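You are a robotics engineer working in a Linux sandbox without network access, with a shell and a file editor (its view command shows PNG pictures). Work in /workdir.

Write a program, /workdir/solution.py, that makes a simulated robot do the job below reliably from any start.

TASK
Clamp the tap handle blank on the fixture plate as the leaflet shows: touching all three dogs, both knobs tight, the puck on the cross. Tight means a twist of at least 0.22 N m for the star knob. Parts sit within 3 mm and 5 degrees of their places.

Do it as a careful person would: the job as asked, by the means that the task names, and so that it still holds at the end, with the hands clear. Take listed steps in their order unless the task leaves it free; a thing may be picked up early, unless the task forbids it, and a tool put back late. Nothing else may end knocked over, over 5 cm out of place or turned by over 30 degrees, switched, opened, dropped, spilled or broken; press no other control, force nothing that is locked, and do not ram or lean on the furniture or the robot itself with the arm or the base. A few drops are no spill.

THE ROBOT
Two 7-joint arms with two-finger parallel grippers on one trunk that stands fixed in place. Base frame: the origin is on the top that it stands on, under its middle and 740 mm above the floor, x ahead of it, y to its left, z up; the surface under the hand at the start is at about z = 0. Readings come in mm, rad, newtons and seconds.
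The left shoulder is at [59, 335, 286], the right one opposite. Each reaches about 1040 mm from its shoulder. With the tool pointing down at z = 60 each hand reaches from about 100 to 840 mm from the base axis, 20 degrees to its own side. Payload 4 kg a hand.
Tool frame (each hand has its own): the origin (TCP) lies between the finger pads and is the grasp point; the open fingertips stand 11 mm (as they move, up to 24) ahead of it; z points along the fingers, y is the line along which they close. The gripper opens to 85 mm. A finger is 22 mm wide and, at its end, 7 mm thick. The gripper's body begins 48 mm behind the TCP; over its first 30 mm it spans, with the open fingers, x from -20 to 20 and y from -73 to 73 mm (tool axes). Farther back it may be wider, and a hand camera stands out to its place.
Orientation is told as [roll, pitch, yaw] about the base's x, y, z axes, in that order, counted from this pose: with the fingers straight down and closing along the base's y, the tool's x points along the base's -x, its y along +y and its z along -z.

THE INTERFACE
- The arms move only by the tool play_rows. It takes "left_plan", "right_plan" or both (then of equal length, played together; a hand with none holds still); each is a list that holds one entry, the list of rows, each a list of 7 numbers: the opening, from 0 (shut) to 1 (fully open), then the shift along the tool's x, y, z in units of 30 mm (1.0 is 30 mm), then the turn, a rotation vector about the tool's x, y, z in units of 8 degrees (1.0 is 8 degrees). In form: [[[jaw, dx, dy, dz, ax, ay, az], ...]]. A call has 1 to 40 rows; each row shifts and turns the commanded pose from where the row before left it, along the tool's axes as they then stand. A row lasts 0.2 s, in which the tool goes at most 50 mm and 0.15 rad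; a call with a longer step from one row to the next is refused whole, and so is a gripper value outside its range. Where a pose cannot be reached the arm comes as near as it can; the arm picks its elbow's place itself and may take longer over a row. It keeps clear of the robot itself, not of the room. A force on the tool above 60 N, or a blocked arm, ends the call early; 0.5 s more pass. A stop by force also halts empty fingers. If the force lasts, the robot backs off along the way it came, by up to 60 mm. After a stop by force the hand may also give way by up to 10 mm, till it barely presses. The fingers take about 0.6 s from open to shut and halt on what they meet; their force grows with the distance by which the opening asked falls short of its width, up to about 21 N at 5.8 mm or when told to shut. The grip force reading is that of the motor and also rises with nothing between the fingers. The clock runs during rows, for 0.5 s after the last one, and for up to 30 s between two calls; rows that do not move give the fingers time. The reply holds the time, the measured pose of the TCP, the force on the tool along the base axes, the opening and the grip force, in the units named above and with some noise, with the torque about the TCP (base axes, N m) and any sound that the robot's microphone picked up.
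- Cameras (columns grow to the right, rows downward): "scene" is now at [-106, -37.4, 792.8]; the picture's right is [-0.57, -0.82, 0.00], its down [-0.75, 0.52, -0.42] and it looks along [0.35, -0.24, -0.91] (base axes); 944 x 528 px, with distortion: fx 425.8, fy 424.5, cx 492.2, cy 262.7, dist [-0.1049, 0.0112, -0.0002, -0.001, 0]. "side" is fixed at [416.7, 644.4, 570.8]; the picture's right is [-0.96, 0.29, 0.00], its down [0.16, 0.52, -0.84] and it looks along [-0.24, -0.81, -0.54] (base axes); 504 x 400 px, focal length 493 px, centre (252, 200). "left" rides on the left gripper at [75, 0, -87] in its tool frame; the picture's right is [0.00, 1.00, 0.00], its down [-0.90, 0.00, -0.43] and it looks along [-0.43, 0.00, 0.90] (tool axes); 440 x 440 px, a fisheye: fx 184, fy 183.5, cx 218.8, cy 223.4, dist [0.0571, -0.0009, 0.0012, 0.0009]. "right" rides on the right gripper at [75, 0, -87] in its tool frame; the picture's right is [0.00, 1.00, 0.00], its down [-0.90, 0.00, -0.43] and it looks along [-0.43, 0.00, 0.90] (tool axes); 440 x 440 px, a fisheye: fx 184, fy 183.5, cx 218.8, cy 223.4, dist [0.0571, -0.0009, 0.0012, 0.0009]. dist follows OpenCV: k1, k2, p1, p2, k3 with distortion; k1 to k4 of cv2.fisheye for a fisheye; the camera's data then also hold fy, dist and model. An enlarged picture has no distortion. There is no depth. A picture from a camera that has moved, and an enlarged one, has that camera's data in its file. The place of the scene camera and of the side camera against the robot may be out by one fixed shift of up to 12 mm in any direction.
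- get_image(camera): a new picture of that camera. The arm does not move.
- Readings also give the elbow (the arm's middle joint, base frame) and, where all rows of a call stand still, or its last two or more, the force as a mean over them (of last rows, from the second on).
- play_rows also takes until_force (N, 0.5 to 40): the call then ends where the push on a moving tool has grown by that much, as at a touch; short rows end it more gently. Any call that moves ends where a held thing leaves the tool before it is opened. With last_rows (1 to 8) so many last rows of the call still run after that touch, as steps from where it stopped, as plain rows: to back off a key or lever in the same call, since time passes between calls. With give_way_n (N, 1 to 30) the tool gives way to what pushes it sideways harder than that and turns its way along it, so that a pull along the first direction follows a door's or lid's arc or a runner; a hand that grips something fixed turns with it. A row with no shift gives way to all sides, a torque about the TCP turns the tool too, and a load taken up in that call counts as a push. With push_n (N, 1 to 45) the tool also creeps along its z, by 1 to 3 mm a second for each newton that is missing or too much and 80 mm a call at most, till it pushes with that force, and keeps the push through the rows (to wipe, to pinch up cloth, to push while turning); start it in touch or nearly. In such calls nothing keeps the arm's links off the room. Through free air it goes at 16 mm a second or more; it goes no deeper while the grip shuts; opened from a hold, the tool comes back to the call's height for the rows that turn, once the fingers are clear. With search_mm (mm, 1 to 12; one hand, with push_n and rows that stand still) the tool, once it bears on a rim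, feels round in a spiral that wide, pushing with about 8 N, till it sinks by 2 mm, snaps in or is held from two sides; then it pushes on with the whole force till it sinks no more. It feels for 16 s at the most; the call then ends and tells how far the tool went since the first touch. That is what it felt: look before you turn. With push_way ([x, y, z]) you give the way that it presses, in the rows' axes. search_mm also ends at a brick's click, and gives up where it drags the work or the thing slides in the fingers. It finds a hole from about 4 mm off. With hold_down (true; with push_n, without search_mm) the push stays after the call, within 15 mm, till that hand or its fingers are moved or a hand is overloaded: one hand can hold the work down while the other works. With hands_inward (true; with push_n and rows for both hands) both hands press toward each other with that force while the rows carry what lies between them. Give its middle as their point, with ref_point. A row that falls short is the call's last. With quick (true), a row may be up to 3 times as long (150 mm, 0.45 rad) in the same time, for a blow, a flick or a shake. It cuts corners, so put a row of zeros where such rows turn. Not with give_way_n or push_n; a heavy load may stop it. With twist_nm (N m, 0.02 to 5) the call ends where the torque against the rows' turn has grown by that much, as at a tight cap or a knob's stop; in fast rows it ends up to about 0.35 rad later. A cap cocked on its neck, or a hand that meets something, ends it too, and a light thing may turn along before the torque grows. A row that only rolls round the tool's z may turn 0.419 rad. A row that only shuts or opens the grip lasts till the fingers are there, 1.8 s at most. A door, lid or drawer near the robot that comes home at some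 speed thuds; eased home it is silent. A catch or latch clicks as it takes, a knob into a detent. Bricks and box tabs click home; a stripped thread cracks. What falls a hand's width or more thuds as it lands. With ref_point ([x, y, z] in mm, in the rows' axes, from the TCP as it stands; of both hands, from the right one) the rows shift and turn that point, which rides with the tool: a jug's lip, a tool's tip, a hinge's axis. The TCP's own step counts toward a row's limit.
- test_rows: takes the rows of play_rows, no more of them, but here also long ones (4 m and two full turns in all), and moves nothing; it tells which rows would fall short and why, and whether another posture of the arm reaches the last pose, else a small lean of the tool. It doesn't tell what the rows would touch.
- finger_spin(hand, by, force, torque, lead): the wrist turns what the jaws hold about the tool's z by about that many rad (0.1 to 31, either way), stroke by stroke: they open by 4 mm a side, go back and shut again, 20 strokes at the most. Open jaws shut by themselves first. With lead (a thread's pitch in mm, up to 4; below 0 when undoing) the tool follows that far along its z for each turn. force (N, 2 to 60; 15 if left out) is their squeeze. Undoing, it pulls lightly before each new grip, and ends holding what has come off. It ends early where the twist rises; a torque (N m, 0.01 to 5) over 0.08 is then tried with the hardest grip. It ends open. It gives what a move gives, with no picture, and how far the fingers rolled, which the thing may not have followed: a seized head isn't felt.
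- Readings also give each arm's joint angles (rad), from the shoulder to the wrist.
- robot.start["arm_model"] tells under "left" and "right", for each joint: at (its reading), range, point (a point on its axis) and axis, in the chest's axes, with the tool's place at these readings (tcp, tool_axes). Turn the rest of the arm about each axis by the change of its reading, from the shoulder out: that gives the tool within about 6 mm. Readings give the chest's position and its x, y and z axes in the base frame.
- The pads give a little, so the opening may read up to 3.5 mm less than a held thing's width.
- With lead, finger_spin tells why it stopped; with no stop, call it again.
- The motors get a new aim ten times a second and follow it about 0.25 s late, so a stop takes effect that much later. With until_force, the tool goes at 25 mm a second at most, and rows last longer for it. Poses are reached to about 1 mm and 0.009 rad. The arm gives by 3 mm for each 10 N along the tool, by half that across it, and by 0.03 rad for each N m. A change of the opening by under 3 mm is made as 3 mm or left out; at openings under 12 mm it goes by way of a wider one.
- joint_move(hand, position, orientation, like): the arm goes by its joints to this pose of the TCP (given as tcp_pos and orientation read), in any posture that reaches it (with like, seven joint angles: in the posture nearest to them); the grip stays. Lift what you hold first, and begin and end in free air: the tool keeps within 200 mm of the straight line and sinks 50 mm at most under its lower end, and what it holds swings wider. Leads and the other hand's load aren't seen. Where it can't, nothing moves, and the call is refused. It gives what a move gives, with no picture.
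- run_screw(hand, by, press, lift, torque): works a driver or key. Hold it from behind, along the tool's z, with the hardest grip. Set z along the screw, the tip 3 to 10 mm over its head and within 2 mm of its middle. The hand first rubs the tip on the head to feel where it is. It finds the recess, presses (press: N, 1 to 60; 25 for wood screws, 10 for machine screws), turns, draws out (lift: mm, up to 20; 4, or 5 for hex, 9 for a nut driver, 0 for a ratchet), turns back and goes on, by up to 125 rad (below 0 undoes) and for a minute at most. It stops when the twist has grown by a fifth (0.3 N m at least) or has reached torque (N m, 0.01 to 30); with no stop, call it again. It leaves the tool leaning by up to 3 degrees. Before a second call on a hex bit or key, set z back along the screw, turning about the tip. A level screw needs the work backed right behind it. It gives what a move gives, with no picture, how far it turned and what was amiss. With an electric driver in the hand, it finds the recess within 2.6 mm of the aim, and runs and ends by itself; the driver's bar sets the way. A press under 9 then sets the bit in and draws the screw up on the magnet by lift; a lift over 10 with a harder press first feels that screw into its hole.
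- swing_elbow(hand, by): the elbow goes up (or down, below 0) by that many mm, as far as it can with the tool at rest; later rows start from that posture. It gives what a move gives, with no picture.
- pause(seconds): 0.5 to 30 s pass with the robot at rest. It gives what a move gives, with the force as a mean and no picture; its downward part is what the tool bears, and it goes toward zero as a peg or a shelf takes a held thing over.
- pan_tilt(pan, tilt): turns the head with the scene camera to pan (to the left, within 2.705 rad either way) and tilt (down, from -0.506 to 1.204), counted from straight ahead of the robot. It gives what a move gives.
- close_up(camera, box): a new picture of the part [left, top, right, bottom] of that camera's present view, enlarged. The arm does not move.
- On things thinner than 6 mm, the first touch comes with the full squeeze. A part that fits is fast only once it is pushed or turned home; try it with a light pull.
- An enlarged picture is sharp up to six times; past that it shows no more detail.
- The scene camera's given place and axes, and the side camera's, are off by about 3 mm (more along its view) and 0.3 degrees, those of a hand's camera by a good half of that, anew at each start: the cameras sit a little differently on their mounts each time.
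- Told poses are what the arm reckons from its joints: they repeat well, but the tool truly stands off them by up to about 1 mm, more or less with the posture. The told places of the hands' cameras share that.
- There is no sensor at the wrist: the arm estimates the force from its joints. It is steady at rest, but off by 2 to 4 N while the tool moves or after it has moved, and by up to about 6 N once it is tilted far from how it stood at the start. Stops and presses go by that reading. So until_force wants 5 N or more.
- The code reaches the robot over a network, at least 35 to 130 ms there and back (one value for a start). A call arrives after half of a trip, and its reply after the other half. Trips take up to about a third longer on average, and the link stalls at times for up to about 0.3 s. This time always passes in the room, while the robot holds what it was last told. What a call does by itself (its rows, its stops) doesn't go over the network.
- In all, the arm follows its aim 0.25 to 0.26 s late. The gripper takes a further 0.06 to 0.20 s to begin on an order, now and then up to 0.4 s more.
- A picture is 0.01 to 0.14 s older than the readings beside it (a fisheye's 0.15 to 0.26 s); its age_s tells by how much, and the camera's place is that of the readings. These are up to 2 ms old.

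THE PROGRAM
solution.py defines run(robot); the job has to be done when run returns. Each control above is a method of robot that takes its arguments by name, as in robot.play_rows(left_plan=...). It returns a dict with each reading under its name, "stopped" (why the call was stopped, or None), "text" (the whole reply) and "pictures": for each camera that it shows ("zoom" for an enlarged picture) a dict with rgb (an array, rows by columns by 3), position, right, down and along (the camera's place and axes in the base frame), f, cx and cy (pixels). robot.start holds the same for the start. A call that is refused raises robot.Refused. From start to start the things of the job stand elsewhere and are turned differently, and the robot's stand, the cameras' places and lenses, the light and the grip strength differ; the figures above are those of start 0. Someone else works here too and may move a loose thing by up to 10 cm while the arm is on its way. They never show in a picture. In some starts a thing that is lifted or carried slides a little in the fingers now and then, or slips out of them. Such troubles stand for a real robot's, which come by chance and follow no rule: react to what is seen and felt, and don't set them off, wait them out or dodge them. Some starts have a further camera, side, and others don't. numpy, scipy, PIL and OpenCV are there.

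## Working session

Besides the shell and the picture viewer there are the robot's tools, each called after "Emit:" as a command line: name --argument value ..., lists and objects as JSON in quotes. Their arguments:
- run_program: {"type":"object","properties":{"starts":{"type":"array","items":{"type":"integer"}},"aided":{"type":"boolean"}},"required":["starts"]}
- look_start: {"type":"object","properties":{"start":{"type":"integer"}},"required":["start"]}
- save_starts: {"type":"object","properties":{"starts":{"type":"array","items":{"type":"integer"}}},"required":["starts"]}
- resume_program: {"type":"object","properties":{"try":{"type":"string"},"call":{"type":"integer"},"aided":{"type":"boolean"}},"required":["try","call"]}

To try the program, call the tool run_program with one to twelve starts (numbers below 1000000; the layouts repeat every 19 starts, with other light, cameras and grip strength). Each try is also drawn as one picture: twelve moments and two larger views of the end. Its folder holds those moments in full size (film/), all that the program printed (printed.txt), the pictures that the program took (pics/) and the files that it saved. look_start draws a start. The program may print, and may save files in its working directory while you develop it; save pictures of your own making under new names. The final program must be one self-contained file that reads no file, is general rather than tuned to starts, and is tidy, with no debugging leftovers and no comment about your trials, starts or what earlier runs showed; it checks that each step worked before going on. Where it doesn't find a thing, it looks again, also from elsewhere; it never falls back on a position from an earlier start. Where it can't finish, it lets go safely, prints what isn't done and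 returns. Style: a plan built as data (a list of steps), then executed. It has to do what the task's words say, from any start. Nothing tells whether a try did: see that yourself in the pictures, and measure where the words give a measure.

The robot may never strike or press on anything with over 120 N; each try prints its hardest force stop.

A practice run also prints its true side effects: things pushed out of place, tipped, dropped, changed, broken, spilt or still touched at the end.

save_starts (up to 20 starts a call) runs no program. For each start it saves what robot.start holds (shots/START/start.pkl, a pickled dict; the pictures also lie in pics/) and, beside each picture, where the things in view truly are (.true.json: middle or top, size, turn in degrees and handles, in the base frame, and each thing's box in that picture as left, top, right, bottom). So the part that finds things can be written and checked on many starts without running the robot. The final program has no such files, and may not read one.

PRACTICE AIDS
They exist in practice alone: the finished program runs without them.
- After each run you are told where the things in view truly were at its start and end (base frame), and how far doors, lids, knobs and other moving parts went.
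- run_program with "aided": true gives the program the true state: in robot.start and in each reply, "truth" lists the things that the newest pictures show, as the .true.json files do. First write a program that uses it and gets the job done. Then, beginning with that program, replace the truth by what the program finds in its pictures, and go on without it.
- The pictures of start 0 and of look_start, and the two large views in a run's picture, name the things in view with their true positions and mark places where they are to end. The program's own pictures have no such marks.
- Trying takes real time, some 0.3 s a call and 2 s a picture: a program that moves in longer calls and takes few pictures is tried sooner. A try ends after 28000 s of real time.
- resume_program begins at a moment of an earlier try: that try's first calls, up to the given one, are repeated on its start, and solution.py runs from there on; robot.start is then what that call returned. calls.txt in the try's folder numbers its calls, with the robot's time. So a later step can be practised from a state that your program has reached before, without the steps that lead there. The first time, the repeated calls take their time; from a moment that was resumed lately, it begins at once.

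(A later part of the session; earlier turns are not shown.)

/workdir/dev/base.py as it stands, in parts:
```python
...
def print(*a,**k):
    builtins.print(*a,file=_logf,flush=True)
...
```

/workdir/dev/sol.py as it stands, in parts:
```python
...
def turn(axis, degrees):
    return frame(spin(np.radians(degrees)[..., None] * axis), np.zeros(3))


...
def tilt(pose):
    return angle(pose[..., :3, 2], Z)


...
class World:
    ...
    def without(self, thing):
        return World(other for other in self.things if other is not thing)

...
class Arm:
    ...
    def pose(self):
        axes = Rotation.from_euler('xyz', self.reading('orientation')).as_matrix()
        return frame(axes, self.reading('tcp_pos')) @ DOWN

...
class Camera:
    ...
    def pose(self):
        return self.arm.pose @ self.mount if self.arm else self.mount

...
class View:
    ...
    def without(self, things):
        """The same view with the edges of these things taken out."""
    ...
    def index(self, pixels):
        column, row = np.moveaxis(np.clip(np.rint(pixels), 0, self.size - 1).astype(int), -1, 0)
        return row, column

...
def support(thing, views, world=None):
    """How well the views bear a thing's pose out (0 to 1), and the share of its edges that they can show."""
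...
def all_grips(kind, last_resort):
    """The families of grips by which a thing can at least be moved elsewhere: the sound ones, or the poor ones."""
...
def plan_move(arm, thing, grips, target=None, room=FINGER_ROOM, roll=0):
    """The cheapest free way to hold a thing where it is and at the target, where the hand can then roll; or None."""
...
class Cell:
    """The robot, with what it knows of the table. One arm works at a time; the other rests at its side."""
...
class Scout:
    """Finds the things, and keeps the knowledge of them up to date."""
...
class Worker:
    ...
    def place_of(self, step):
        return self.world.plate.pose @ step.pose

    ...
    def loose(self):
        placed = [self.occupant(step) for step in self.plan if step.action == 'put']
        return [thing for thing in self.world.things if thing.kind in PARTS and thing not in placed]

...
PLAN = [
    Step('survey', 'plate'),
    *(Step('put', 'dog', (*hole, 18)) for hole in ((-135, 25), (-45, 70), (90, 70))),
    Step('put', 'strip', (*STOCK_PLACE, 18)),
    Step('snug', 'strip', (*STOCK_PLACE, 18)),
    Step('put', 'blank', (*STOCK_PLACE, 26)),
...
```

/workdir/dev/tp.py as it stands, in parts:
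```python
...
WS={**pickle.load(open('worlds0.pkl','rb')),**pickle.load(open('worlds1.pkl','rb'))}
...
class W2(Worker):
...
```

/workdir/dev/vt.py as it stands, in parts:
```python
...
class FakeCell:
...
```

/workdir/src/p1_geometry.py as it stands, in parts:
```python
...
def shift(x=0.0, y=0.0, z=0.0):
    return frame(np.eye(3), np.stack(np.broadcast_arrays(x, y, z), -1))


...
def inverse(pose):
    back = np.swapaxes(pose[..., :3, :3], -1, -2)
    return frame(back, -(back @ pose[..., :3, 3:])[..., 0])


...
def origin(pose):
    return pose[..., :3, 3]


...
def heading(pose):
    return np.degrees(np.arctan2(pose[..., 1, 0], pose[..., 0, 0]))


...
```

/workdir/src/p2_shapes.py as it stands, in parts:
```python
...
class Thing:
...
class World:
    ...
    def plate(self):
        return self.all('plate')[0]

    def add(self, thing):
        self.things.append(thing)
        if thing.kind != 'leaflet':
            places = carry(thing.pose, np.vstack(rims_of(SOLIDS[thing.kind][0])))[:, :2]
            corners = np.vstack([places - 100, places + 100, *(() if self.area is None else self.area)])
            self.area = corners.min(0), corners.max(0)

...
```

```bash
cd /workdir; cat src/p5*.py
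```

```text
# ---------------------------------------------------------------- finding things by their edges

COLOURS = {  # how well a pixel's log(red/green) and log(green/blue) fit a material, from 0 to 1
    'brass': lambda rg, gb: (gb - 0.45) / 0.2,
    'grey': lambda rg, gb: (0.33 - np.abs(rg + gb)) / 0.12,
    'blue': lambda rg, gb: (-rg - gb - 0.2) / 0.2,
    'steel': lambda rg, gb: (rg + gb + 0.4) / 0.2,
    'red': lambda rg, gb: (rg - 0.4) / 0.2,
    'plywood': lambda rg, gb: (rg + gb - 0.15) / 0.15,
    'fibreboard': lambda rg, gb: np.minimum(gb - rg - 0.01, gb - 0.1) / 0.06,
    'walnut': lambda rg, gb: np.minimum(rg - gb + 0.09, rg - 0.13) / 0.06,
}
DIRECTIONS = 12


class View:
    """An enlarged picture, reduced to its sharp edges and its colours."""

    def __init__(self, camera, picture):
        self.camera, self.told = camera, picture_pose(picture)
        self.focal, self.middle = picture['f'], np.array([picture['cx'], picture['cy']])
        self.rgb = picture['rgb']
        self.size = np.array(self.rgb.shape[1::-1])
        self.hidden = np.zeros(self.rgb.shape[:2], np.uint8)
        smooth = cv2.GaussianBlur(self.rgb.astype(np.float32), (0, 0), 0.8)
        light = cv2.GaussianBlur(smooth, (0, 0), 3) + 15
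        across, down = cv2.Sobel(smooth, -1, 1, 0) / light, cv2.Sobel(smooth, -1, 0, 1) / light
        xx, xy, yy = (cv2.transform(product, np.ones((1, 3))) for product in (across ** 2, across * down, down ** 2))
        self.normal = 0.5 * np.arctan2(2 * xy, xx - yy)
        slope = np.sqrt(xx + yy)
        rows, columns = np.indices(slope.shape, np.float32)
        cos, sin = np.cos(self.normal), np.sin(self.normal)
        far_back, back, ahead, far_ahead = (
            cv2.remap(slope, columns + step * cos, rows + step * sin, cv2.INTER_LINEAR, borderMode=cv2.BORDER_REPLICATE)
            for step in (-3, -1, 1, 3))
        self.offset = (ahead - back) / np.maximum(2 * (2 * slope - ahead - back), 1e-6)
        noise = np.percentile(slope[::3, ::3], 30)
        crest = np.maximum(slope - (far_back + far_ahead) / 2 - 0.7 * noise, 0) * (np.abs(self.offset) < 0.7)
        self.strength = crest / (crest + 1.5 * noise + 0.01)

    @property
    def pose(self):
        return self.told @ self.camera.correction

    @property
    def eye(self):
        return origin(self.pose)

    def project(self, points):
        local = carry(inverse(self.pose), points)
        return self.middle + self.focal * local[..., :2] / np.maximum(local[..., 2:], 1)

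    def rays(self, pixels):
        return np.c_[(pixels - self.middle) / self.focal, np.ones(len(pixels))] @ self.pose[:3, :3].T

    def onto_level(self, rays, height):
        return self.eye[:2] + rays[:, :2] * (height - self.eye[2]) / np.minimum(rays[:, 2:], -0.05)

    def cover(self, balls):
        """Marks what the balls (base frame) hide."""
        depth = carry(inverse(self.pose), balls[:, :3])[:, 2]
        for pixel, radius, z in zip(self.project(balls[:, :3]), balls[:, 3], depth):
            if z > radius + 10:
                cv2.circle(self.hidden, tuple(map(int, pixel)), int(self.focal * (radius + 1) / z), 1, -1)

    def cover_things(self, things):
        for thing in things:
            for solid in SOLIDS[thing.kind]:
                corners = carry(thing.pose, np.vstack(rims_of(solid)))
                corners = corners[carry(inverse(self.pose), corners)[:, 2] > 60]
                if len(corners):
                    cv2.fillConvexPoly(self.hidden, cv2.convexHull(self.project(corners).astype(np.int32)), 1)

    def without(self, things):
        """The same view with the edges of these things taken out."""
        view = copy.copy(self)
        view.strength = self.strength.copy()
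        for thing in things:
            points = outline(thing.kind, thing.pose, self.eye, 1.5)[0]
            radius = int(1.5 + self.focal / norm(thing.centre - self.eye))
            for pixel in self.project(points[self.shows(points)]).astype(int).tolist():
                cv2.circle(view.strength, pixel, radius, 0, -1)
        return view

    def footprint(self, nearest):
        """The corners of the part of the table that the view takes in."""
        places = self.onto_level(self.rays(self.size * np.array([[0, 0], [0, 1], [1, 0], [1, 1]])), 20)
        return np.clip([places.min(0), places.max(0)], [nearest, -830], [640, 830])

    def index(self, pixels):
        column, row = np.moveaxis(np.clip(np.rint(pixels), 0, self.size - 1).astype(int), -1, 0)
        return row, column

    def shows(self, points):
        pixels = self.project(points)
        return ((pixels > 2) & (pixels < self.size - 3)).all(-1) & (self.hidden[self.index(pixels)] == 0)

    def colour_fit(self, colour, points):
        logs = np.log(self.rgb[self.index(self.project(points))] + 8.0) - self.camera.cast
        return np.clip(COLOURS[colour](logs[..., 0] - logs[..., 1], logs[..., 1] - logs[..., 2]), 0, 1)

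    def edge_maps(self, corner, shape, cell, height):
        """The edges as seen on a level grid, one map for each direction, each edge spread by a cell."""
        rows, columns = np.nonzero((self.strength > 0.15) & (self.hidden == 0))
        pixels, normal = np.c_[columns, rows], self.normal[rows, columns]
        places = self.onto_level(self.rays(pixels), height)
        cells = np.rint((places - corner) / cell).astype(int)
        inside = ((cells >= 0) & (cells < shape)).all(1)
        along = self.onto_level(self.rays((pixels + np.c_[-np.sin(normal), np.cos(normal)])[inside]), height)
        maps = np.zeros((DIRECTIONS, *shape), np.float32)
        directions = direction_of(along - places[inside])
        np.maximum.at(maps, (directions, *cells[inside].T), self.strength[rows, columns][inside])
        maps = np.maximum(maps, 0.8 * np.maximum(np.roll(maps, 1, 0), np.roll(maps, -1, 0)))
        maps = np.array([0.3 * layer + 0.7 * cv2.dilate(layer, np.ones((3, 3))) for layer in maps])
        return maps - 0.6 * maps.mean(0)

    def match(self, points, tangents, reach):
        """For model edges: their normals, how far along these the picture's edges lie, and how good these are."""
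        sight = points - self.eye
        normals = unit(np.cross(sight, tangents))
        pixels = self.project(points)
        along = unit(self.project(points + 0.1 * tangents) - pixels)
        across = along[:, ::-1] * [1, -1]
        per_mm = ((self.project(points + 0.1 * normals) - pixels) * across).sum(1)[:, None] / 0.1
        steps = np.linspace(-2, 2, int(np.clip(5 * reach * np.median(np.abs(per_mm)), 7, 61)) | 1) * reach
        index = self.index(pixels[:, None] + (steps * per_mm)[..., None] * across[:, None])
        normal = np.stack([np.cos(self.normal[index]), np.sin(self.normal[index])], -1)
        found = np.stack(index[::-1], -1) + np.clip(self.offset[index], -1, 1)[..., None] * normal
        gaps = ((found - pixels[:, None]) * across[:, None]).sum(-1) / per_mm
        quality = self.strength[index] * (normal * across[:, None]).sum(-1) ** 12 * np.exp(-0.5 * (gaps / reach) ** 2)
        best = np.arange(len(points)), quality.argmax(1)
        return normals, gaps[best], quality[best]


def direction_of(vectors):
    return np.rint(np.arctan2(vectors[:, 1], vectors[:, 0]) / np.pi * DIRECTIONS).astype(int) % DIRECTIONS


def outline(kind, pose, eye, spacing):
    """Evenly spread points on the edges of a thing that show from the eye, and the edges' directions there."""
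    eye = carry(inverse(pose), eye[None])[0]
    starts, ends = [], []
    for solid in SOLIDS[kind]:
        upper, lower = rims_of(solid)
        sides = np.diff(lower, axis=0)
        facing = (eye[0] - lower[:-1, 0]) * sides[:, 1] > (eye[1] - lower[:-1, 1]) * sides[:, 0]
        corners = (facing != np.roll(facing, 1)) | (facing & (not solid.round))
        for a, b, shown in ((upper, upper[1:], facing | (eye[2] > solid.high)),
                            (lower, lower[1:], facing | (eye[2] < solid.low)), (upper, lower[:-1], corners)):
            starts.append(a[:-1][shown])
            ends.append(b[shown])
    for line in MARKS.get(kind, ()):
        if (eye[2] > line[0, 2]) == (line[0, 2] > 0):
            starts.append(line[:-1])
            ends.append(line[1:])
    starts, edges = np.vstack(starts), np.vstack(ends) - np.vstack(starts)
    lengths = norm(np.cross(edges, unit(eye - starts))) + 1e-6
    total = np.cumsum(lengths)
    marks = np.arange(spacing / 2, total[-1], spacing)
    which = np.searchsorted(total, marks)
    points = starts[which] + edges[which] * (1 - (total[which] - marks) / lengths[which])[:, None]
    sight = sight_lines(points, eye)
    shown = np.min([solid_distance(solid, sight).min(1) for solid in SOLIDS[kind]], 0) > -0.3
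    return carry(pose, points[shown]), unit(edges[which][shown]) @ pose[:3, :3].T


def sight_lines(points, eye):
    return points[:, None] + unit(eye - points)[:, None] * np.array([1.5, 3, 6, 10, 15, 21, 28, 36, 46, 58])[:, None]


@functools.cache
def skin_of(kind):
    """A kind's colour, and points just inside the solids that have it."""
    solids = [solid for solid in SOLIDS[kind] if solid.colour]
    points = []
    for solid in solids:
        rim = np.vstack([rim[:-1:max(1, len(rim) // 6)] for rim in rims_of(solid)])
        inward = [solid.x, solid.y, (solid.low + solid.high) / 2] - rim
        points.append(rim + 0.05 * inward + 1.5 * unit(inward))
    return (solids[0].colour, np.vstack(points)) if solids else (None, None)


def search(kind, views, rests, low, high, heights, cell, count):
    """The likeliest poses of a kind with its middle between the places low and high and at one of the heights."""
    height, middle = np.mean(heights), Thing(kind, np.eye(4)).centre
    border = int((EXTENT[kind] * (2 if kind == 'leaflet' else 1) + np.ptp(heights)) / cell) + 4
    inner = np.ceil((high - low) / cell).astype(int) + 1
    corner, shape = low - border * cell, inner + 2 * border
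    colour, skin = skin_of(kind)
    level = np.stack(grid(*(corner[i] + cell * np.arange(shape[i]) for i in range(2)), [height]), -1)
    layers = [[*view.edge_maps(corner, shape, cell, height),
               (view.colour_fit(colour, level) - 1).reshape(shape).astype(np.float32) if colour else None]
              for view in views]
    centre = np.r_[(low + high) / 2, height]
    slack = int(np.ptp(heights) / 2 / cell) + 1
    margin = border - slack
    found = []
    for rest in rests:
        pose = shift(*centre) @ rest @ shift(*-middle)
        totals = np.zeros((len(heights), *inner), np.float32)
        for view, maps in zip(views, layers):
            points, tangents = outline(kind, pose, view.eye, max(2.5 * cell, EXTENT[kind] / 12))
            places = view.onto_level(points - view.eye, height)
            directions = direction_of(view.onto_level(points + 0.1 * tangents - view.eye, height) - places)
            parts = [(places, directions, 1 / (len(places) + 6))]
            if colour:
                coloured = view.onto_level(carry(pose, skin) - view.eye, height)
                parts.append((coloured, [DIRECTIONS] * len(skin), 0.4 / len(skin)))
            score = 0
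            for places, channels, weight in parts:
                cells = np.clip(np.rint((places - centre[:2]) / cell).astype(int) + margin, 0, 2 * margin)
                total = np.zeros(inner + 2 * slack, np.float32)
                for channel, (i, j) in zip(channels, cells.tolist()):
                    total += maps[channel][i:i + len(total), j:j + total.shape[1]]
                score = score + weight * total
            slant = (centre - view.eye)[:2] / (view.eye[2] - height)
            for total, z in zip(totals, heights):
                i, j = np.clip(np.rint(slant * (z - height) / cell).astype(int) + slack, 0, 2 * slack)
                total += score[i:i + inner[0], j:j + inner[1]]
        best = totals.max(0)
        for _ in range(min(count, 4)):
            i, j = np.unravel_index(best.argmax(), best.shape)
            place = np.r_[low + cell * np.array([i, j]), heights[totals[:, i, j].argmax()]]
            found.append((best[i, j] / len(views), shift(*(place - centre)) @ pose))
            near = int(12 / cell)
            best[max(0, i - near):i + near, max(0, j - near):j + near] = -9
    return sorted(found, key=lambda item: -item[0])


def in_sight(points, thing, view, world):
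    """Which points of a thing lie in a view, with no other thing before them."""
    shown = view.shows(points)
    if world:
        shown &= world.distance_to_things(sight_lines(points, view.eye), ignore=[thing]).min(1) > -1
    return shown


def evidence(thing, view, world, reach):
    """The thing's edges that the view can show, matched with the picture's; and their share of all its edges."""
    points, tangents = outline(thing.kind, thing.pose, view.eye, np.clip(EXTENT[thing.kind] / 35, 1, 4))
    shown = in_sight(points, thing, view, world)
    if not shown.any():
        return points[:0], points[:0], points[:0, 0], points[:0, 0], 0.0
    return points[shown], *view.match(points[shown], tangents[shown], reach), shown.mean()


def support(thing, views, world=None):
    """How well the views bear a thing's pose out (0 to 1), and the share of its edges that they can show."""
    matches = [evidence(thing, view, world, 0.25 + 0.7 * norm(thing.centre - view.eye) / view.focal) for view in views]
    quality = np.concatenate([match[3] for match in matches])
    score = quality.sum() / (len(quality) + 10)
    colour, skin = skin_of(thing.kind)
    if colour:
        points = carry(thing.pose, skin)
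        fits = np.concatenate([view.colour_fit(colour, points)[in_sight(points, thing, view, world)] for view in views])
        score *= min(1, 0.3 + 1.4 * fits.mean()) if len(fits) else 1
    for view, ((height, colour), side) in itertools.product(views, zip(FACES.get(thing.kind, ()), (1, -1))):
        points = carry(thing.pose, circle(14, 0, 0, height))
        shown = in_sight(points, thing, view, world)
        if shown.any() and angle(view.eye - thing.centre, side * thing.pose[:3, 2]) < 70:
            score *= 0.65 + 0.35 * view.colour_fit(colour, points[shown]).mean()
    return score, max(match[4] for match in matches)


ANY_WAY = np.eye(6)
LEVEL = np.eye(6)[[0, 1, 2, 5]]
SLIDING = np.eye(6)[[0, 1, 5]]
REACHES = (10, 8, 6, 5, 4, 3, 2, 1.4, 1.0, 0.7, 0.5, 0.4)  # how far off edges are looked for, round by round


def fit(thing, views, freedom, world=None, off=2):
    """Moves a thing within its freedom (rows of shifts and turns) until its edges lie on those of the views."""
    for reach in REACHES[REACHES.index(off):]:
        points, normals, gaps, quality = (np.concatenate(parts) for parts in
                                          zip(*(evidence(thing, view, world, reach)[:4] for view in views)))
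        jacobian = np.c_[normals, np.cross(points - thing.centre, normals) / 20] @ freedom.T
        step = robust_step(jacobian, gaps, quality, reach, 0.15 * np.eye(len(freedom))) @ freedom
        thing.pose = shift(*step[:3]) @ thing.pose
        thing.turn_by(step[3:] / 20)
    return thing


def robust_step(jacobian, gaps, quality, reach, damping, pull=0.0):
    weights = quality
    for _ in range(3):
        step = np.linalg.solve(jacobian.T * weights @ jacobian + damping, jacobian.T * weights @ gaps + pull)
        weights = quality / (1 + ((gaps - jacobian @ step) / (0.5 * reach)) ** 2)
    return step


def calibrate(plate, views, world=None):
    """Finds the plate's place together with how the cameras of the views sit on their mounts."""
    cameras = list(dict.fromkeys(view.camera for view in views))
    prior = np.concatenate([[0, 0, 0]] + [camera.stiffness for camera in cameras])
    for reach in REACHES[3:]:
        jacobians, gaps, weights = [], [], []
        for view in views:
            points, normals, gap, quality, _ = evidence(plate, view, world, reach)
            jacobian = np.zeros((len(points), len(prior)))
            jacobian[:, :3] = np.c_[normals, np.cross(points - plate.centre, normals)] @ SLIDING.T
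            first, axes = 3 + 6 * cameras.index(view.camera), view.pose[:3, :3]
            jacobian[:, first:first + 6] = -np.c_[normals @ axes, np.cross(points - view.eye, normals) @ axes]
            jacobians.append(jacobian)
            gaps.append(gap)
            weights.append(quality)
        corrections = np.array([camera.correction for camera in cameras])
        state = np.r_[0, 0, 0, np.c_[origin(corrections), rotation_between(np.eye(4), corrections)].ravel()]
        step = robust_step(np.vstack(jacobians), np.concatenate(gaps), np.concatenate(weights), reach,
                           np.diag(prior + 1e-3), -prior * state)
        plate.pose = shift(*step[:2]) @ plate.pose @ turn(Z, np.degrees(step[2]))
        for camera, change in zip(cameras, step[3:].reshape(-1, 6)):
            camera.correction = camera.correction @ frame(spin(change[3:]), change[:3])


@dataclass(frozen=True)
class Sweep:
    """How an overview is searched for a kind."""
    rests: np.ndarray
    height: float  # of the thing's centre
    cell: float
    window: float  # the width searched with one perspective, as a share of the eye's height
    nearest: float = -50.0  # how far ahead of the robot the search begins


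SWEEPS = {
    'plate': Sweep(turn(Z, np.arange(0, 360, 3.0)), 9, 3, 1.0),
    'board': Sweep(turn(Z, np.arange(0, 360, 3.0)), 6, 3, 1.0),
    'leaflet': Sweep(turn(Z, np.arange(-20, 21, 2.0)) @ turn(Y, -59.0), 131, 4, 0.12, 420),
    'blank': Sweep(turn(Z, np.arange(0, 180, 2.0)), 32, 3, 0.6),
    'strip': Sweep(turn(Z, np.arange(0, 180, 2.0)), 24, 3, 1.0),
    'bar': Sweep(np.vstack([turn(Z, np.arange(0, 360, 5.0)) @ turn(X, roll) for roll in (0.0, 90.0)]), 26, 2.5, 0.6),
    'puck': Sweep(attitudes((0, 40, 110), 45), 20, 2, 0.35),
    'dog': Sweep(np.vstack([attitudes((0, 45), 45), attitudes((95,), 20)]), 24, 2, 0.2),
    'knob': Sweep(np.vstack([attitudes((0,), spins=range(0, 60, 15)), attitudes((45,), 45, (0, 30))]), 24, 2, 0.25),
    'post': Sweep(np.vstack([attitudes((0, 45), 45), attitudes((95,), 15)]), 26, 2, 0.18),
}
CLOSE_RESTS = {
    'puck': attitudes((0, 35, 60, 90, 120, 150, 180), 20),
    'dog': attitudes((0, 25, 48, 70, 90, 105, 180), 15),
    'knob': np.vstack([attitudes((0, 180), spins=range(0, 60, 10)), attitudes((30, 52), 20, (0, 20, 40)),
                       attitudes((90, 135), 20, (30,))]),
    'post': attitudes((0, 25, 48, 70, 90, 102, 180), 15),
}
CONFIRMED = 0.42  # the support from which a thing counts as found
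MISTAKABLE = {'strip': 0.62}  # what is easily seen in the edges of other things needs more
PIN_EDGES = 0.24  # the quality from which edges speak for a pin rather than against it
CONVINCING = 0.5  # the support from which no other pose is tried for a thing that is where it was expected


def sightings(kind, views, world=None):
    """Rough guesses of where things of a kind are in overviews, the likeliest first."""
    sweep, found = SWEEPS[kind], []
    for view in views:
        low, high = view.footprint(sweep.nearest)
        counts = np.ceil((high - low) / (sweep.window * view.eye[2])).astype(int)
        for index in np.ndindex(*counts):
            first, last = (low + (high - low) * (np.array(index) + side) / counts for side in (0, 1))
            found += [(score, Thing(kind, pose), view) for score, pose in
                      search(kind, [view], sweep.rests, first, last, [sweep.height], sweep.cell, PARTS.get(kind, 1))]
    guesses = []
    for score, guess, view in sorted(found, key=lambda item: -item[0]):
        if score < 0.13 or len(guesses) == 8:
            break
        if world and is_round(kind):
            bring_into_sight(guess, view, world)
        if all(norm(guess.centre - other.centre) > min(EXTENT[kind] / 2, 40) for other in guesses):
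            guesses.append(guess)
    return guesses


def bring_into_sight(guess, view, world):
    """What is seen where a flat part would hide it has to lie on that part."""
    steps = np.arange(0, 80, 2.0)[:, None] * unit(view.eye - guess.centre)
    flat_parts = World(thing for thing in world.things if thing.kind in ('blank', 'strip', 'bar'))
    hidden = flat_parts.distance_to_things(guess.centre + steps) < 0
    if hidden.any():
        guess.pose = shift(*(steps[hidden][-1] + steps[5])) @ guess.pose


def levelled(thing):
    """A copy of a thing that is turned into the nearest pose in which it would rest on a level top."""
    up = thing.pose[2, :3]
    faces = [Z, -Z, *([unit(up * [1, 1, 0])] if is_round(thing.kind) else [Y, -Y])]
    normal = thing.pose[:3, :3] @ max(faces, key=lambda face: face @ up)
    level = copy.copy(thing)
    level.turn_by(np.radians(angle(normal, Z)) * unit(np.cross(normal, Z)))
    return level


def right_way_round(peg, views, world):
    """A peg's body fits both ways round; of the two poses this is the one whose pin the views bear out better."""
    def pin_evidence(thing):
        matches = (evidence(thing, view, world, 0.7) for view in views)
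        return sum((quality[carry(inverse(thing.pose), points)[:, 2] < -1] - PIN_EDGES).sum()
                   for points, _, _, quality, _ in matches)

    reverse = copy.copy(peg)
    reverse.turn_by(np.pi * peg.pose[:3, 0])
    return max(peg, reverse, key=pin_evidence)


def identify(guess, views, world):
    """The pose that close views from several sides bear out best for a thing near the guess, with its support."""
    kind, place = guess.kind, guess.centre
    if is_round(kind):
        rests, reach, cell, off = CLOSE_RESTS[kind], 20, 1.2, 2
    else:
        yaws = heading(guess.pose) + np.add.outer(range(0, SYMMETRY[kind], 180), range(-6, 7, 2)).ravel()
        rolls = (0, 20, 45, 70, 90, 180, -90, -70, -45, -20) if kind == 'bar' else (0, 20, -20)
        yaws, pitches, rolls = grid(yaws, (0, -6, 6, -13, 13), rolls)
        rests, reach, cell, off = turn(Z, yaws) @ turn(Y, pitches) @ turn(X, rolls), 25, 2.0, 3
    heights = np.arange(max(4, place[2] - 22), place[2] + 23, 2.0)
    found = search(kind, views, rests, place[:2] - reach, place[:2] + reach, heights, cell, 1)
    things = [Thing(kind, pose) for _, pose in found[:7]]
    for axis in things[0].pose[:3, :3].T if kind == 'bar' else ():
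        things.append(copy.copy(things[0]))
        things[-1].turn_by(np.pi * axis)
    rated = []
    for thing in things:
        fit(thing, views, ANY_WAY, world, off)
        trust = 0.92 if kind == 'bar' and tilt(thing.pose) > 135 else 1  # its plain underside fits too easily
        rated.append((support(thing, views, world)[0] * trust, thing))
        level = levelled(thing)
        if apart(level.pose, thing.pose)[1] < (8 if is_round(kind) else 15):
            rated.append((support(fit(level, views, LEVEL, world, off), views, world)[0] * trust * 1.12, level))
    return best_of(rated)
```

View /workdir/runs/071_start275/film.png

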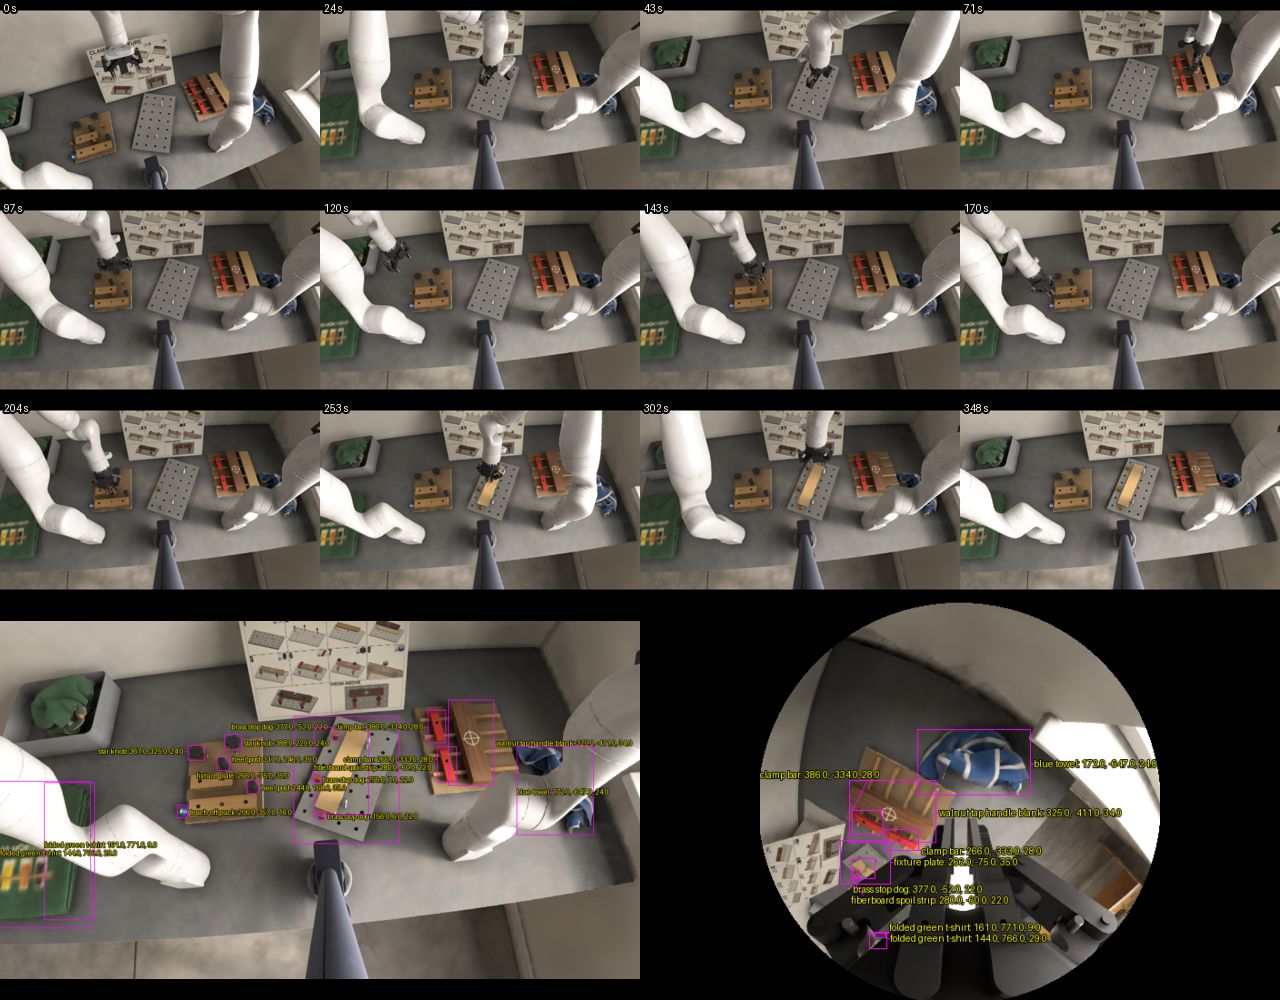

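View /workdir/runs/071_start269/film.png

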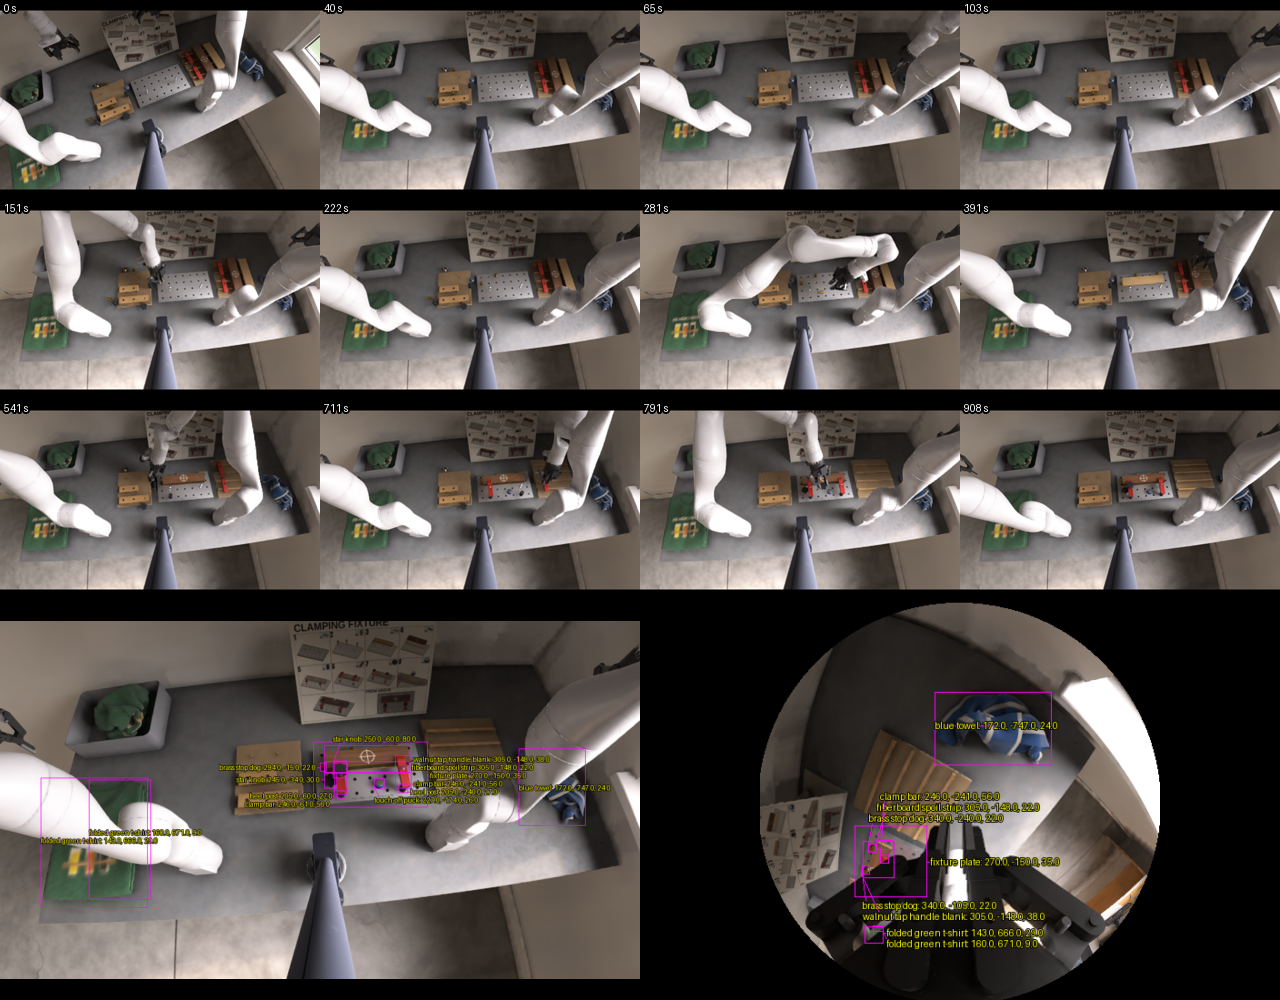

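```bash
cd /workdir; sed -n 140,246p runs/071_start275/calls.txt | cut -c1-40 | paste - - - - - ; cd dev; cat > t52.py <<'EOF'
from tp import *
st=[s for s in WS if s%19==269%19][0]
def world():
    c=FakeCell(WS[st]['start'])
    for k,p in WS[st]['things']: c.world.add(Thing(k,p))
    w=W2(c,PLAN[1:-1]); w.out=[]
    puts=[s for s in PLAN if s.action=='put']
    for s in puts[:10]:
        t=[x for x in w.loose() if x.kind==s.kind][0]; t.pose=w.place_of(s)
    for s in PLAN[:PLAN.index(puts[10])]:
        if s.action!='put': w.finished.add(s)
    return c,w,puts[10]
c,w,step=world(); P=c.world.plate.pose
print(origin(P),heading(P),origin(inverse(P)@shift(245,-34,30)),origin(inverse(P)@shift(250,-60,80)),step)
EOF
python t52.py
```

```text
140 227.1 s close_up	141 232.9 s play_rows	142 235.7 s play_rows	143 235.8 s close_up	144 235.9 s test_rows
145 238.3 s play_rows	146 240.3 s play_rows	147 242.4 s play_rows	148 243.8 s play_rows	149 244.9 s play_rows
150 248.6 s play_rows	151 248.6 s close_up	152 248.8 s close_up	153 250.0 s play_rows	154 252.0 s play_rows
155 253.0 s play_rows	156 254.2 s play_rows	157 255.8 s play_rows	158 255.9 s close_up	159 257.2 s play_rows
160 257.3 s close_up	161 258.9 s play_rows	162 259.0 s close_up	163 265.0 s play_rows	164 270.4 s play_rows
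165 270.5 s close_up	166 272.2 s play_rows	167 272.3 s close_up	168 273.9 s play_rows	169 274.0 s close_up
170 275.6 s play_rows	171 275.7 s close_up	172 277.4 s play_rows	173 277.5 s close_up	174 279.2 s play_rows
175 279.2 s close_up	176 280.9 s play_rows	177 281.0 s close_up	178 282.8 s play_rows	179 282.9 s close_up
180 284.5 s play_rows	181 284.6 s close_up	182 286.3 s play_rows	183 286.4 s close_up	184 288.0 s play_rows
185 288.1 s close_up	186 289.9 s play_rows	187 290.0 s close_up	188 291.7 s play_rows	189 291.8 s close_up
190 293.4 s play_rows	191 293.5 s close_up	192 295.1 s play_rows	193 295.2 s close_up	194 297.1 s play_rows
195 297.1 s close_up	196 298.8 s play_rows	197 299.0 s close_up	198 300.7 s play_rows	199 300.8 s close_up
200 302.4 s play_rows	201 302.4 s close_up	202 304.2 s play_rows	203 304.3 s close_up	204 306.0 s play_rows
205 306.1 s close_up	206 307.8 s play_rows	207 307.9 s close_up	208 309.5 s play_rows	209 309.6 s close_up
210 311.2 s play_rows	211 311.3 s close_up	212 312.9 s play_rows	213 313.0 s close_up	214 314.7 s play_rows
215 314.8 s close_up	216 316.4 s play_rows	217 316.5 s close_up	218 318.3 s play_rows	219 318.4 s close_up
220 320.1 s play_rows	221 320.1 s close_up	222 321.8 s play_rows	223 321.9 s close_up	224 323.6 s play_rows
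225 323.7 s close_up	226 325.5 s play_rows	227 325.6 s close_up	228 328.0 s play_rows	229 328.1 s close_up
230 329.7 s play_rows	231 329.8 s close_up	232 332.2 s play_rows	233 332.3 s close_up	234 333.9 s play_rows
235 334.0 s close_up	236 335.6 s play_rows	237 335.7 s close_up	238 337.4 s play_rows	239 337.5 s close_up
240 339.1 s play_rows	241 339.2 s close_up	242 341.0 s play_rows	243 341.1 s close_up	244 342.8 s play_rows
245 342.9 s close_up	246 348.3 s play_rows			
[ 270.34 -150.79    0.  ] -90.07387433438883 [-116.75  -25.49   30.  ] [-90.76 -20.46  80.  ] put the knob at (90, -20)
```

```bash
cd /workdir; cp dev/sol.py solution.py; cat >> solution.py <<'EOF'


import pickle
_inspect = Scout.inspect
def rel(self, t):
    p = inverse(self.world.plate.pose) @ t.pose
    return origin(p).round(1).tolist(), round(float(heading(p)), 1), round(float(tilt(p)), 1)
_vfe = Cell.view_from_elsewhere
LOG = []
def vfe(self, *a, **k):
    v = _vfe(self, *a, **k)
    LOG.append(v)
    return v
Cell.view_from_elsewhere = vfe
N = [0]
def inspect(self, guess, expected=False):
    LOG.clear(); g = copy.copy(guess); things = [(t.kind, t.pose.copy()) for t in self.world.things]
    t = _inspect(self, guess, expected)
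    if guess.kind == 'strip':
        vs = [v for v in LOG if v]
        print('inspect', rel(self, g), expected, '->', t and (rel(self, t), round(support(t, vs, self.world.without(t))[0], 2)), [(v.eye - g.centre).round().tolist() for v in vs])
        N[0] += 1
        pickle.dump(dict(guess=g.pose, expected=expected, things=things, views=[dict({k: x for k, x in v.__dict__.items() if k != 'camera'}, corr=v.camera.correction, cast=v.camera.cast) for v in vs]), open(f'insp{N[0]}.pkl', 'wb'))
        if N[0] >= 5: raise SystemExit
    return t
Scout.inspect = inspect
PLAN = PLAN[:5]
EOF
cd dev; cat >> t52.py <<'EOF'
import itertools
for up,yaw in itertools.product((0,180),(0,15,30,45)):
    c,w,step=world(); t=[x for x in w.loose() if x.kind=='knob'][0]
    t.pose=P@shift(-116,-25,29.5)@turn(Z,float(yaw))@turn(X,float(up))@shift(z=-11.5)
    print(up,yaw,[(room,[(round(m.cost,1),m.grips.width) for m in (plan_move(a,t,g,room=room) for a in c.arms[:1] for last in(False,True) for g in all_grips('knob',last)) if m]) for room in (9,6,4)],flush=True)
EOF
nohup python t52.py > /tmp/o52 2>&1 &
```

```text
(no output)
```

Emit:
run_program --starts '[275]' --aided true

```text
start 275: the program ran to its end; ended at 262 s after 163 calls; force stops 0; side effects: none; picture: runs/072_start275/film.png
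truly, at the start (base frame, mm): fixture plate middle [266.0, -75.0, 35.0], turned -26.0 degrees; brass stop dog middle [246.0, 235.0, 30.0], turned -98.0 degrees; brass stop dog middle [263.0, 349.0, 30.0], turned 93.0 degrees; brass stop dog middle [312.0, 189.0, 30.0], turned -41.0 degrees; fiberboard spoil strip middle [325.0, -498.0, 26.0], turned 0.0 degrees; walnut tap handle blank middle [325.0, -411.0, 34.0], turned 0.0 degrees; touch-off puck middle [206.0, 357.0, 16.0], turned 81.0 degrees; heel post middle [317.0, 246.0, 35.0], turned -98.0 degrees; clamp bar middle [266.0, -333.0, 28.0], turned -90.0 degrees; heel post middle [244.0, 168.0, 35.0], turned 126.0 degrees; clamp bar middle [386.0, -334.0, 28.0], turned -90.0 degrees; star knob middle [367.0, 325.0, 24.0], turned -45.0 degrees; star knob middle [388.0, 225.0, 24.0], turned -75.0 degrees; fixture leaflet middle [560.0, -50.0, 133.0], turned -90.0 degrees; green t-shirt middle [548.0, 728.0, 48.0], its own corners (two of the hem, then the upper outer ends) [[642.0, 736.0, 7.0], [537.0, 708.0, 6.0], [629.0, 857.0, 16.0], [617.0, 668.0, 5.0]], the middle of its top edge [438.0, 760.0, 9.0], 12% lying open; shirt tub middle [540.0, 750.0, 43.0], turned -90.0 degrees
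truly, at the end (base frame, mm): fixture plate middle [266.0, -75.0, 35.0], turned -26.0 degrees; brass stop dog middle [377.0, -51.0, 22.0], turned -85.0 degrees; brass stop dog middle [256.0, 7.0, 22.0], turned 113.0 degrees; brass stop dog middle [156.0, 6.0, 22.0], turned -74.0 degrees; fiberboard spoil strip middle [283.0, -50.0, 22.0], turned -25.0 degrees; walnut tap handle blank middle [325.0, -411.0, 34.0], turned 0.0 degrees; touch-off puck middle [206.0, 357.0, 16.0], turned 81.0 degrees; heel post middle [317.0, 246.0, 35.0], turned -98.0 degrees; clamp bar middle [266.0, -333.0, 28.0], turned -90.0 degrees; heel post middle [244.0, 168.0, 35.0], turned 126.0 degrees; clamp bar middle [386.0, -334.0, 28.0], turned -90.0 degrees; star knob middle [367.0, 325.0, 24.0], turned -45.0 degrees; star knob middle [388.0, 225.0, 24.0], turned -75.0 degrees; blue towel middle [172.0, -647.0, 24.0], its own corners [[167.0, -592.0, 1.0], [44.0, -625.0, 15.0], [166.0, -695.0, 48.0], [298.0, -560.0, 1.0]], 22% lying open; folded green t-shirt middle [144.0, 766.0, 29.0], turned -89.0 degrees; folded green t-shirt middle [161.0, 771.0, 9.0], turned -91.0 degrees
inspect ([236.4, -358.3, 20.0], 25.7, 0.0) False -> (([235.7, -355.4, 21.4], 25.4, 0.0), np.float64(0.8)) [[62.0, 38.0, 243.0], [147.0, -85.0, 241.0]]
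inspect ([4.0, 31.0, 21.8], 179.8, 0.0) True -> (([3.7, 30.1, 16.2], -179.7, 0.0), np.float64(0.74)) [[72.0, 1.0, 243.0], [-3.0, 122.0, 242.0]]
The blank is clamped.
```

```bash
cd /workdir; cp dev/sol.py solution.py; cat /tmp/o52; ls runs/072*; sed -n 150,264p src/p3*.py
```

```text
[ 270.34 -150.79    0.  ] -90.07387433438883 [-116.75  -25.49   30.  ] [-90.76 -20.46  80.  ] put the knob at (90, -20)
0 0 [(9, []), (6, []), (4, [])]
0 15 [(9, []), (6, []), (4, [])]
0 30 [(9, []), (6, []), (4, [])]
0 45 [(9, []), (6, []), (4, [])]
180 0 [(9, [(np.float64(11.3), 18.0)]), (6, [(np.float64(11.3), 18.0)]), (4, [(np.float64(11.3), 18.0)])]
180 15 [(9, [(np.float64(11.3), 18.0)]), (6, [(np.float64(11.3), 18.0)]), (4, [(np.float64(11.3), 18.0)])]
180 30 [(9, []), (6, []), (4, [])]
180 45 [(9, [(np.float64(16.5), 18.0)]), (6, [(np.float64(16.5), 18.0)]), (4, [(np.float64(16.5), 18.0)])]
calls.txt
film
film.png
insp1.pkl
insp2.pkl
pics
printed.txt
solution.py
            poses = self.forward(joints)[0]
            share = np.linspace(0, 1, len(poses))[:, None]
            poses[:, :3, 3] += (1 - share) * origin(start - poses[0]) + share * origin(goal - poses[-1])
            wanted = np.minimum(15, np.minimum(ends[0] - 2 + growth * apart(poses, start)[0],
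                                               ends[1] - 2 + growth * apart(poses, goal)[0]))
            links, body = self.link_clearance(joints, others), self.body_clearance(poses, others)
            if (growth or wanted.min() > 0) and links.min() > min(0, links[0] - 10) \
                    and body.min() > min(4, *body[[0, -1]] - 2) \
                    and (self.clearance(poses, balls, floor=HIGH - 18, others=others) >= wanted).all():
                return [*poses[1:-1], goal]
        return None

    # moves

    def rows(self, poses, step=40.0, twist=7.5):
        """Rows that lead from the present pose along the poses, each of at most `step` mm and `twist` degrees."""
        path = np.array([self.pose, *poses])
        length, swing = apart(path[:-1], path[1:])
        marks = np.r_[0, np.cumsum(np.maximum(np.maximum(length / step, swing / twist), 1e-6))]
        rows, last = [], path[0]
        for mark in np.linspace(0, marks[-1], int(np.ceil(marks[-1])) + 1)[1:]:
            leg = min(np.searchsorted(marks, mark), len(poses))
            a, b, share = path[leg - 1], path[leg], (mark - marks[leg - 1]) / (marks[leg] - marks[leg - 1])
            pose = frame(spin(share * rotation_between(a, b)) @ a[:3, :3], origin(a + share * (b - a)))
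            change = inverse(last) @ pose
            rows.append(self.row(origin(change), np.degrees(rotation_between(np.eye(4), change))))
            last = pose
        return rows

    def row(self, move=(0, 0, 0), degrees=(0, 0, 0)):
        return [self.opening / FULL_OPENING, *(float(mm) / 30 for mm in move), *(float(d) / 8 for d in degrees)]

    def play(self, rows, **options):
        """Plays rows; tells why they were stopped, or None."""
        for first in range(0, len(rows), 40):
            self.cell.call('play_rows', **{self.side + '_plan': [rows[first:first + 40]]}, **options)
            if self.held and self.width < 4:
                thing = self.give_up_load()
                raise Trouble(f'the {thing.kind} slipped out of the fingers')
            if self.cell.reply['stopped']:
                break
        return self.cell.reply['stopped']

    def can_follow(self, *poses):
        return 'fall short' not in self.cell.robot.test_rows(**{self.side + '_plan': [self.rows(poses)]})['text']

    def go(self, *poses):
        """Moves through free air and checks that the hand has arrived."""
        length = apart(self.pose, poses[-1])[0]
        stopped = self.play(self.rows(poses) + [self.row()])
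        distance, degrees = apart(self.pose, poses[-1])
        if stopped or distance > 6 + 0.015 * length or degrees > 2.5:
            self.fail(poses[-1], f'the {self.side} hand did not arrive ({stopped or "it fell short"})')

    def travel(self, goal):
        path = self.route(goal)
        if path is None:
            self.fail(goal, f'no free way for the {self.side} hand')
        self.go(*path)
        elbows = self.forward(np.array([self.joints, self.posture(goal)[0]]))[1][:, 3]
        if norm(elbows[1] - elbows[0]) > 90:
            self.cell.call('swing_elbow', hand=self.side, by=float(elbows[1, 2] - elbows[0, 2] + 10))

    def feel(self, goal, beyond=(0, 0, 0), force=7.0):
        """Moves gently to the goal and on by `beyond`, unless it meets something; tells how far it is from the goal."""
        left = apart(self.pose, goal)[0]
        while True:
            stopped = self.play(self.rows([shift(*beyond) @ goal], step=5) + [self.row()], until_force=force)
            before, left = left, apart(self.pose, goal)[0]
            if not stopped or left < 1.5 or before - left < 1:
                return left

    def settle(self, goal):
        """Works off the last millimetre to a goal."""
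        for _ in range(3):
            if apart(self.pose, goal)[0] > 0.6:
                self.go(goal)

    def roll(self, degrees, lead=0.0, step=23.9, **options):
        """Rolls the tool about its z, following a thread's lead; tells why it was stopped, or None."""
        count = int(abs(degrees) // step) + 1
        return self.play([self.row(lead * degrees / 360 / count * Z, degrees / count * Z)] * count, **options)

    def torque_at_rest(self):
        """The mean of a few readings of the torque about the TCP."""
        readings = []
        for _ in range(3):
            self.play([self.row()] * 2)
            readings.append(self.reading('ft_torque'))
        return np.mean(readings, 0)

    def own_axes(self, vector):
        return [float(part) for part in vector @ self.pose[:3, :3]]

    def set_opening(self, opening):
        self.opening = float(np.clip(opening, 0, FULL_OPENING))
        self.play([self.row()])

    def shut(self, width):
        """Shuts the fingers on a thing of about this width; they meet it in small steps, so as not to jolt it."""
        self.opening = 0.0
        self.play([[(width + spare) / FULL_OPENING, *self.row()[1:]] for spare in (5.5, 2, -1.5)] + [self.row()])

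    def give_up_load(self):
        """Notes that the fingers no longer hold their load, which then has to be looked for."""
        thing, self.held = self.held, None
        thing.pose = self.pose @ self.hold
        self.cell.world.lost.append(thing)
        return thing

    def fail(self, pose, message):
        self.failures.append(pose)
        raise Trouble(message)
```

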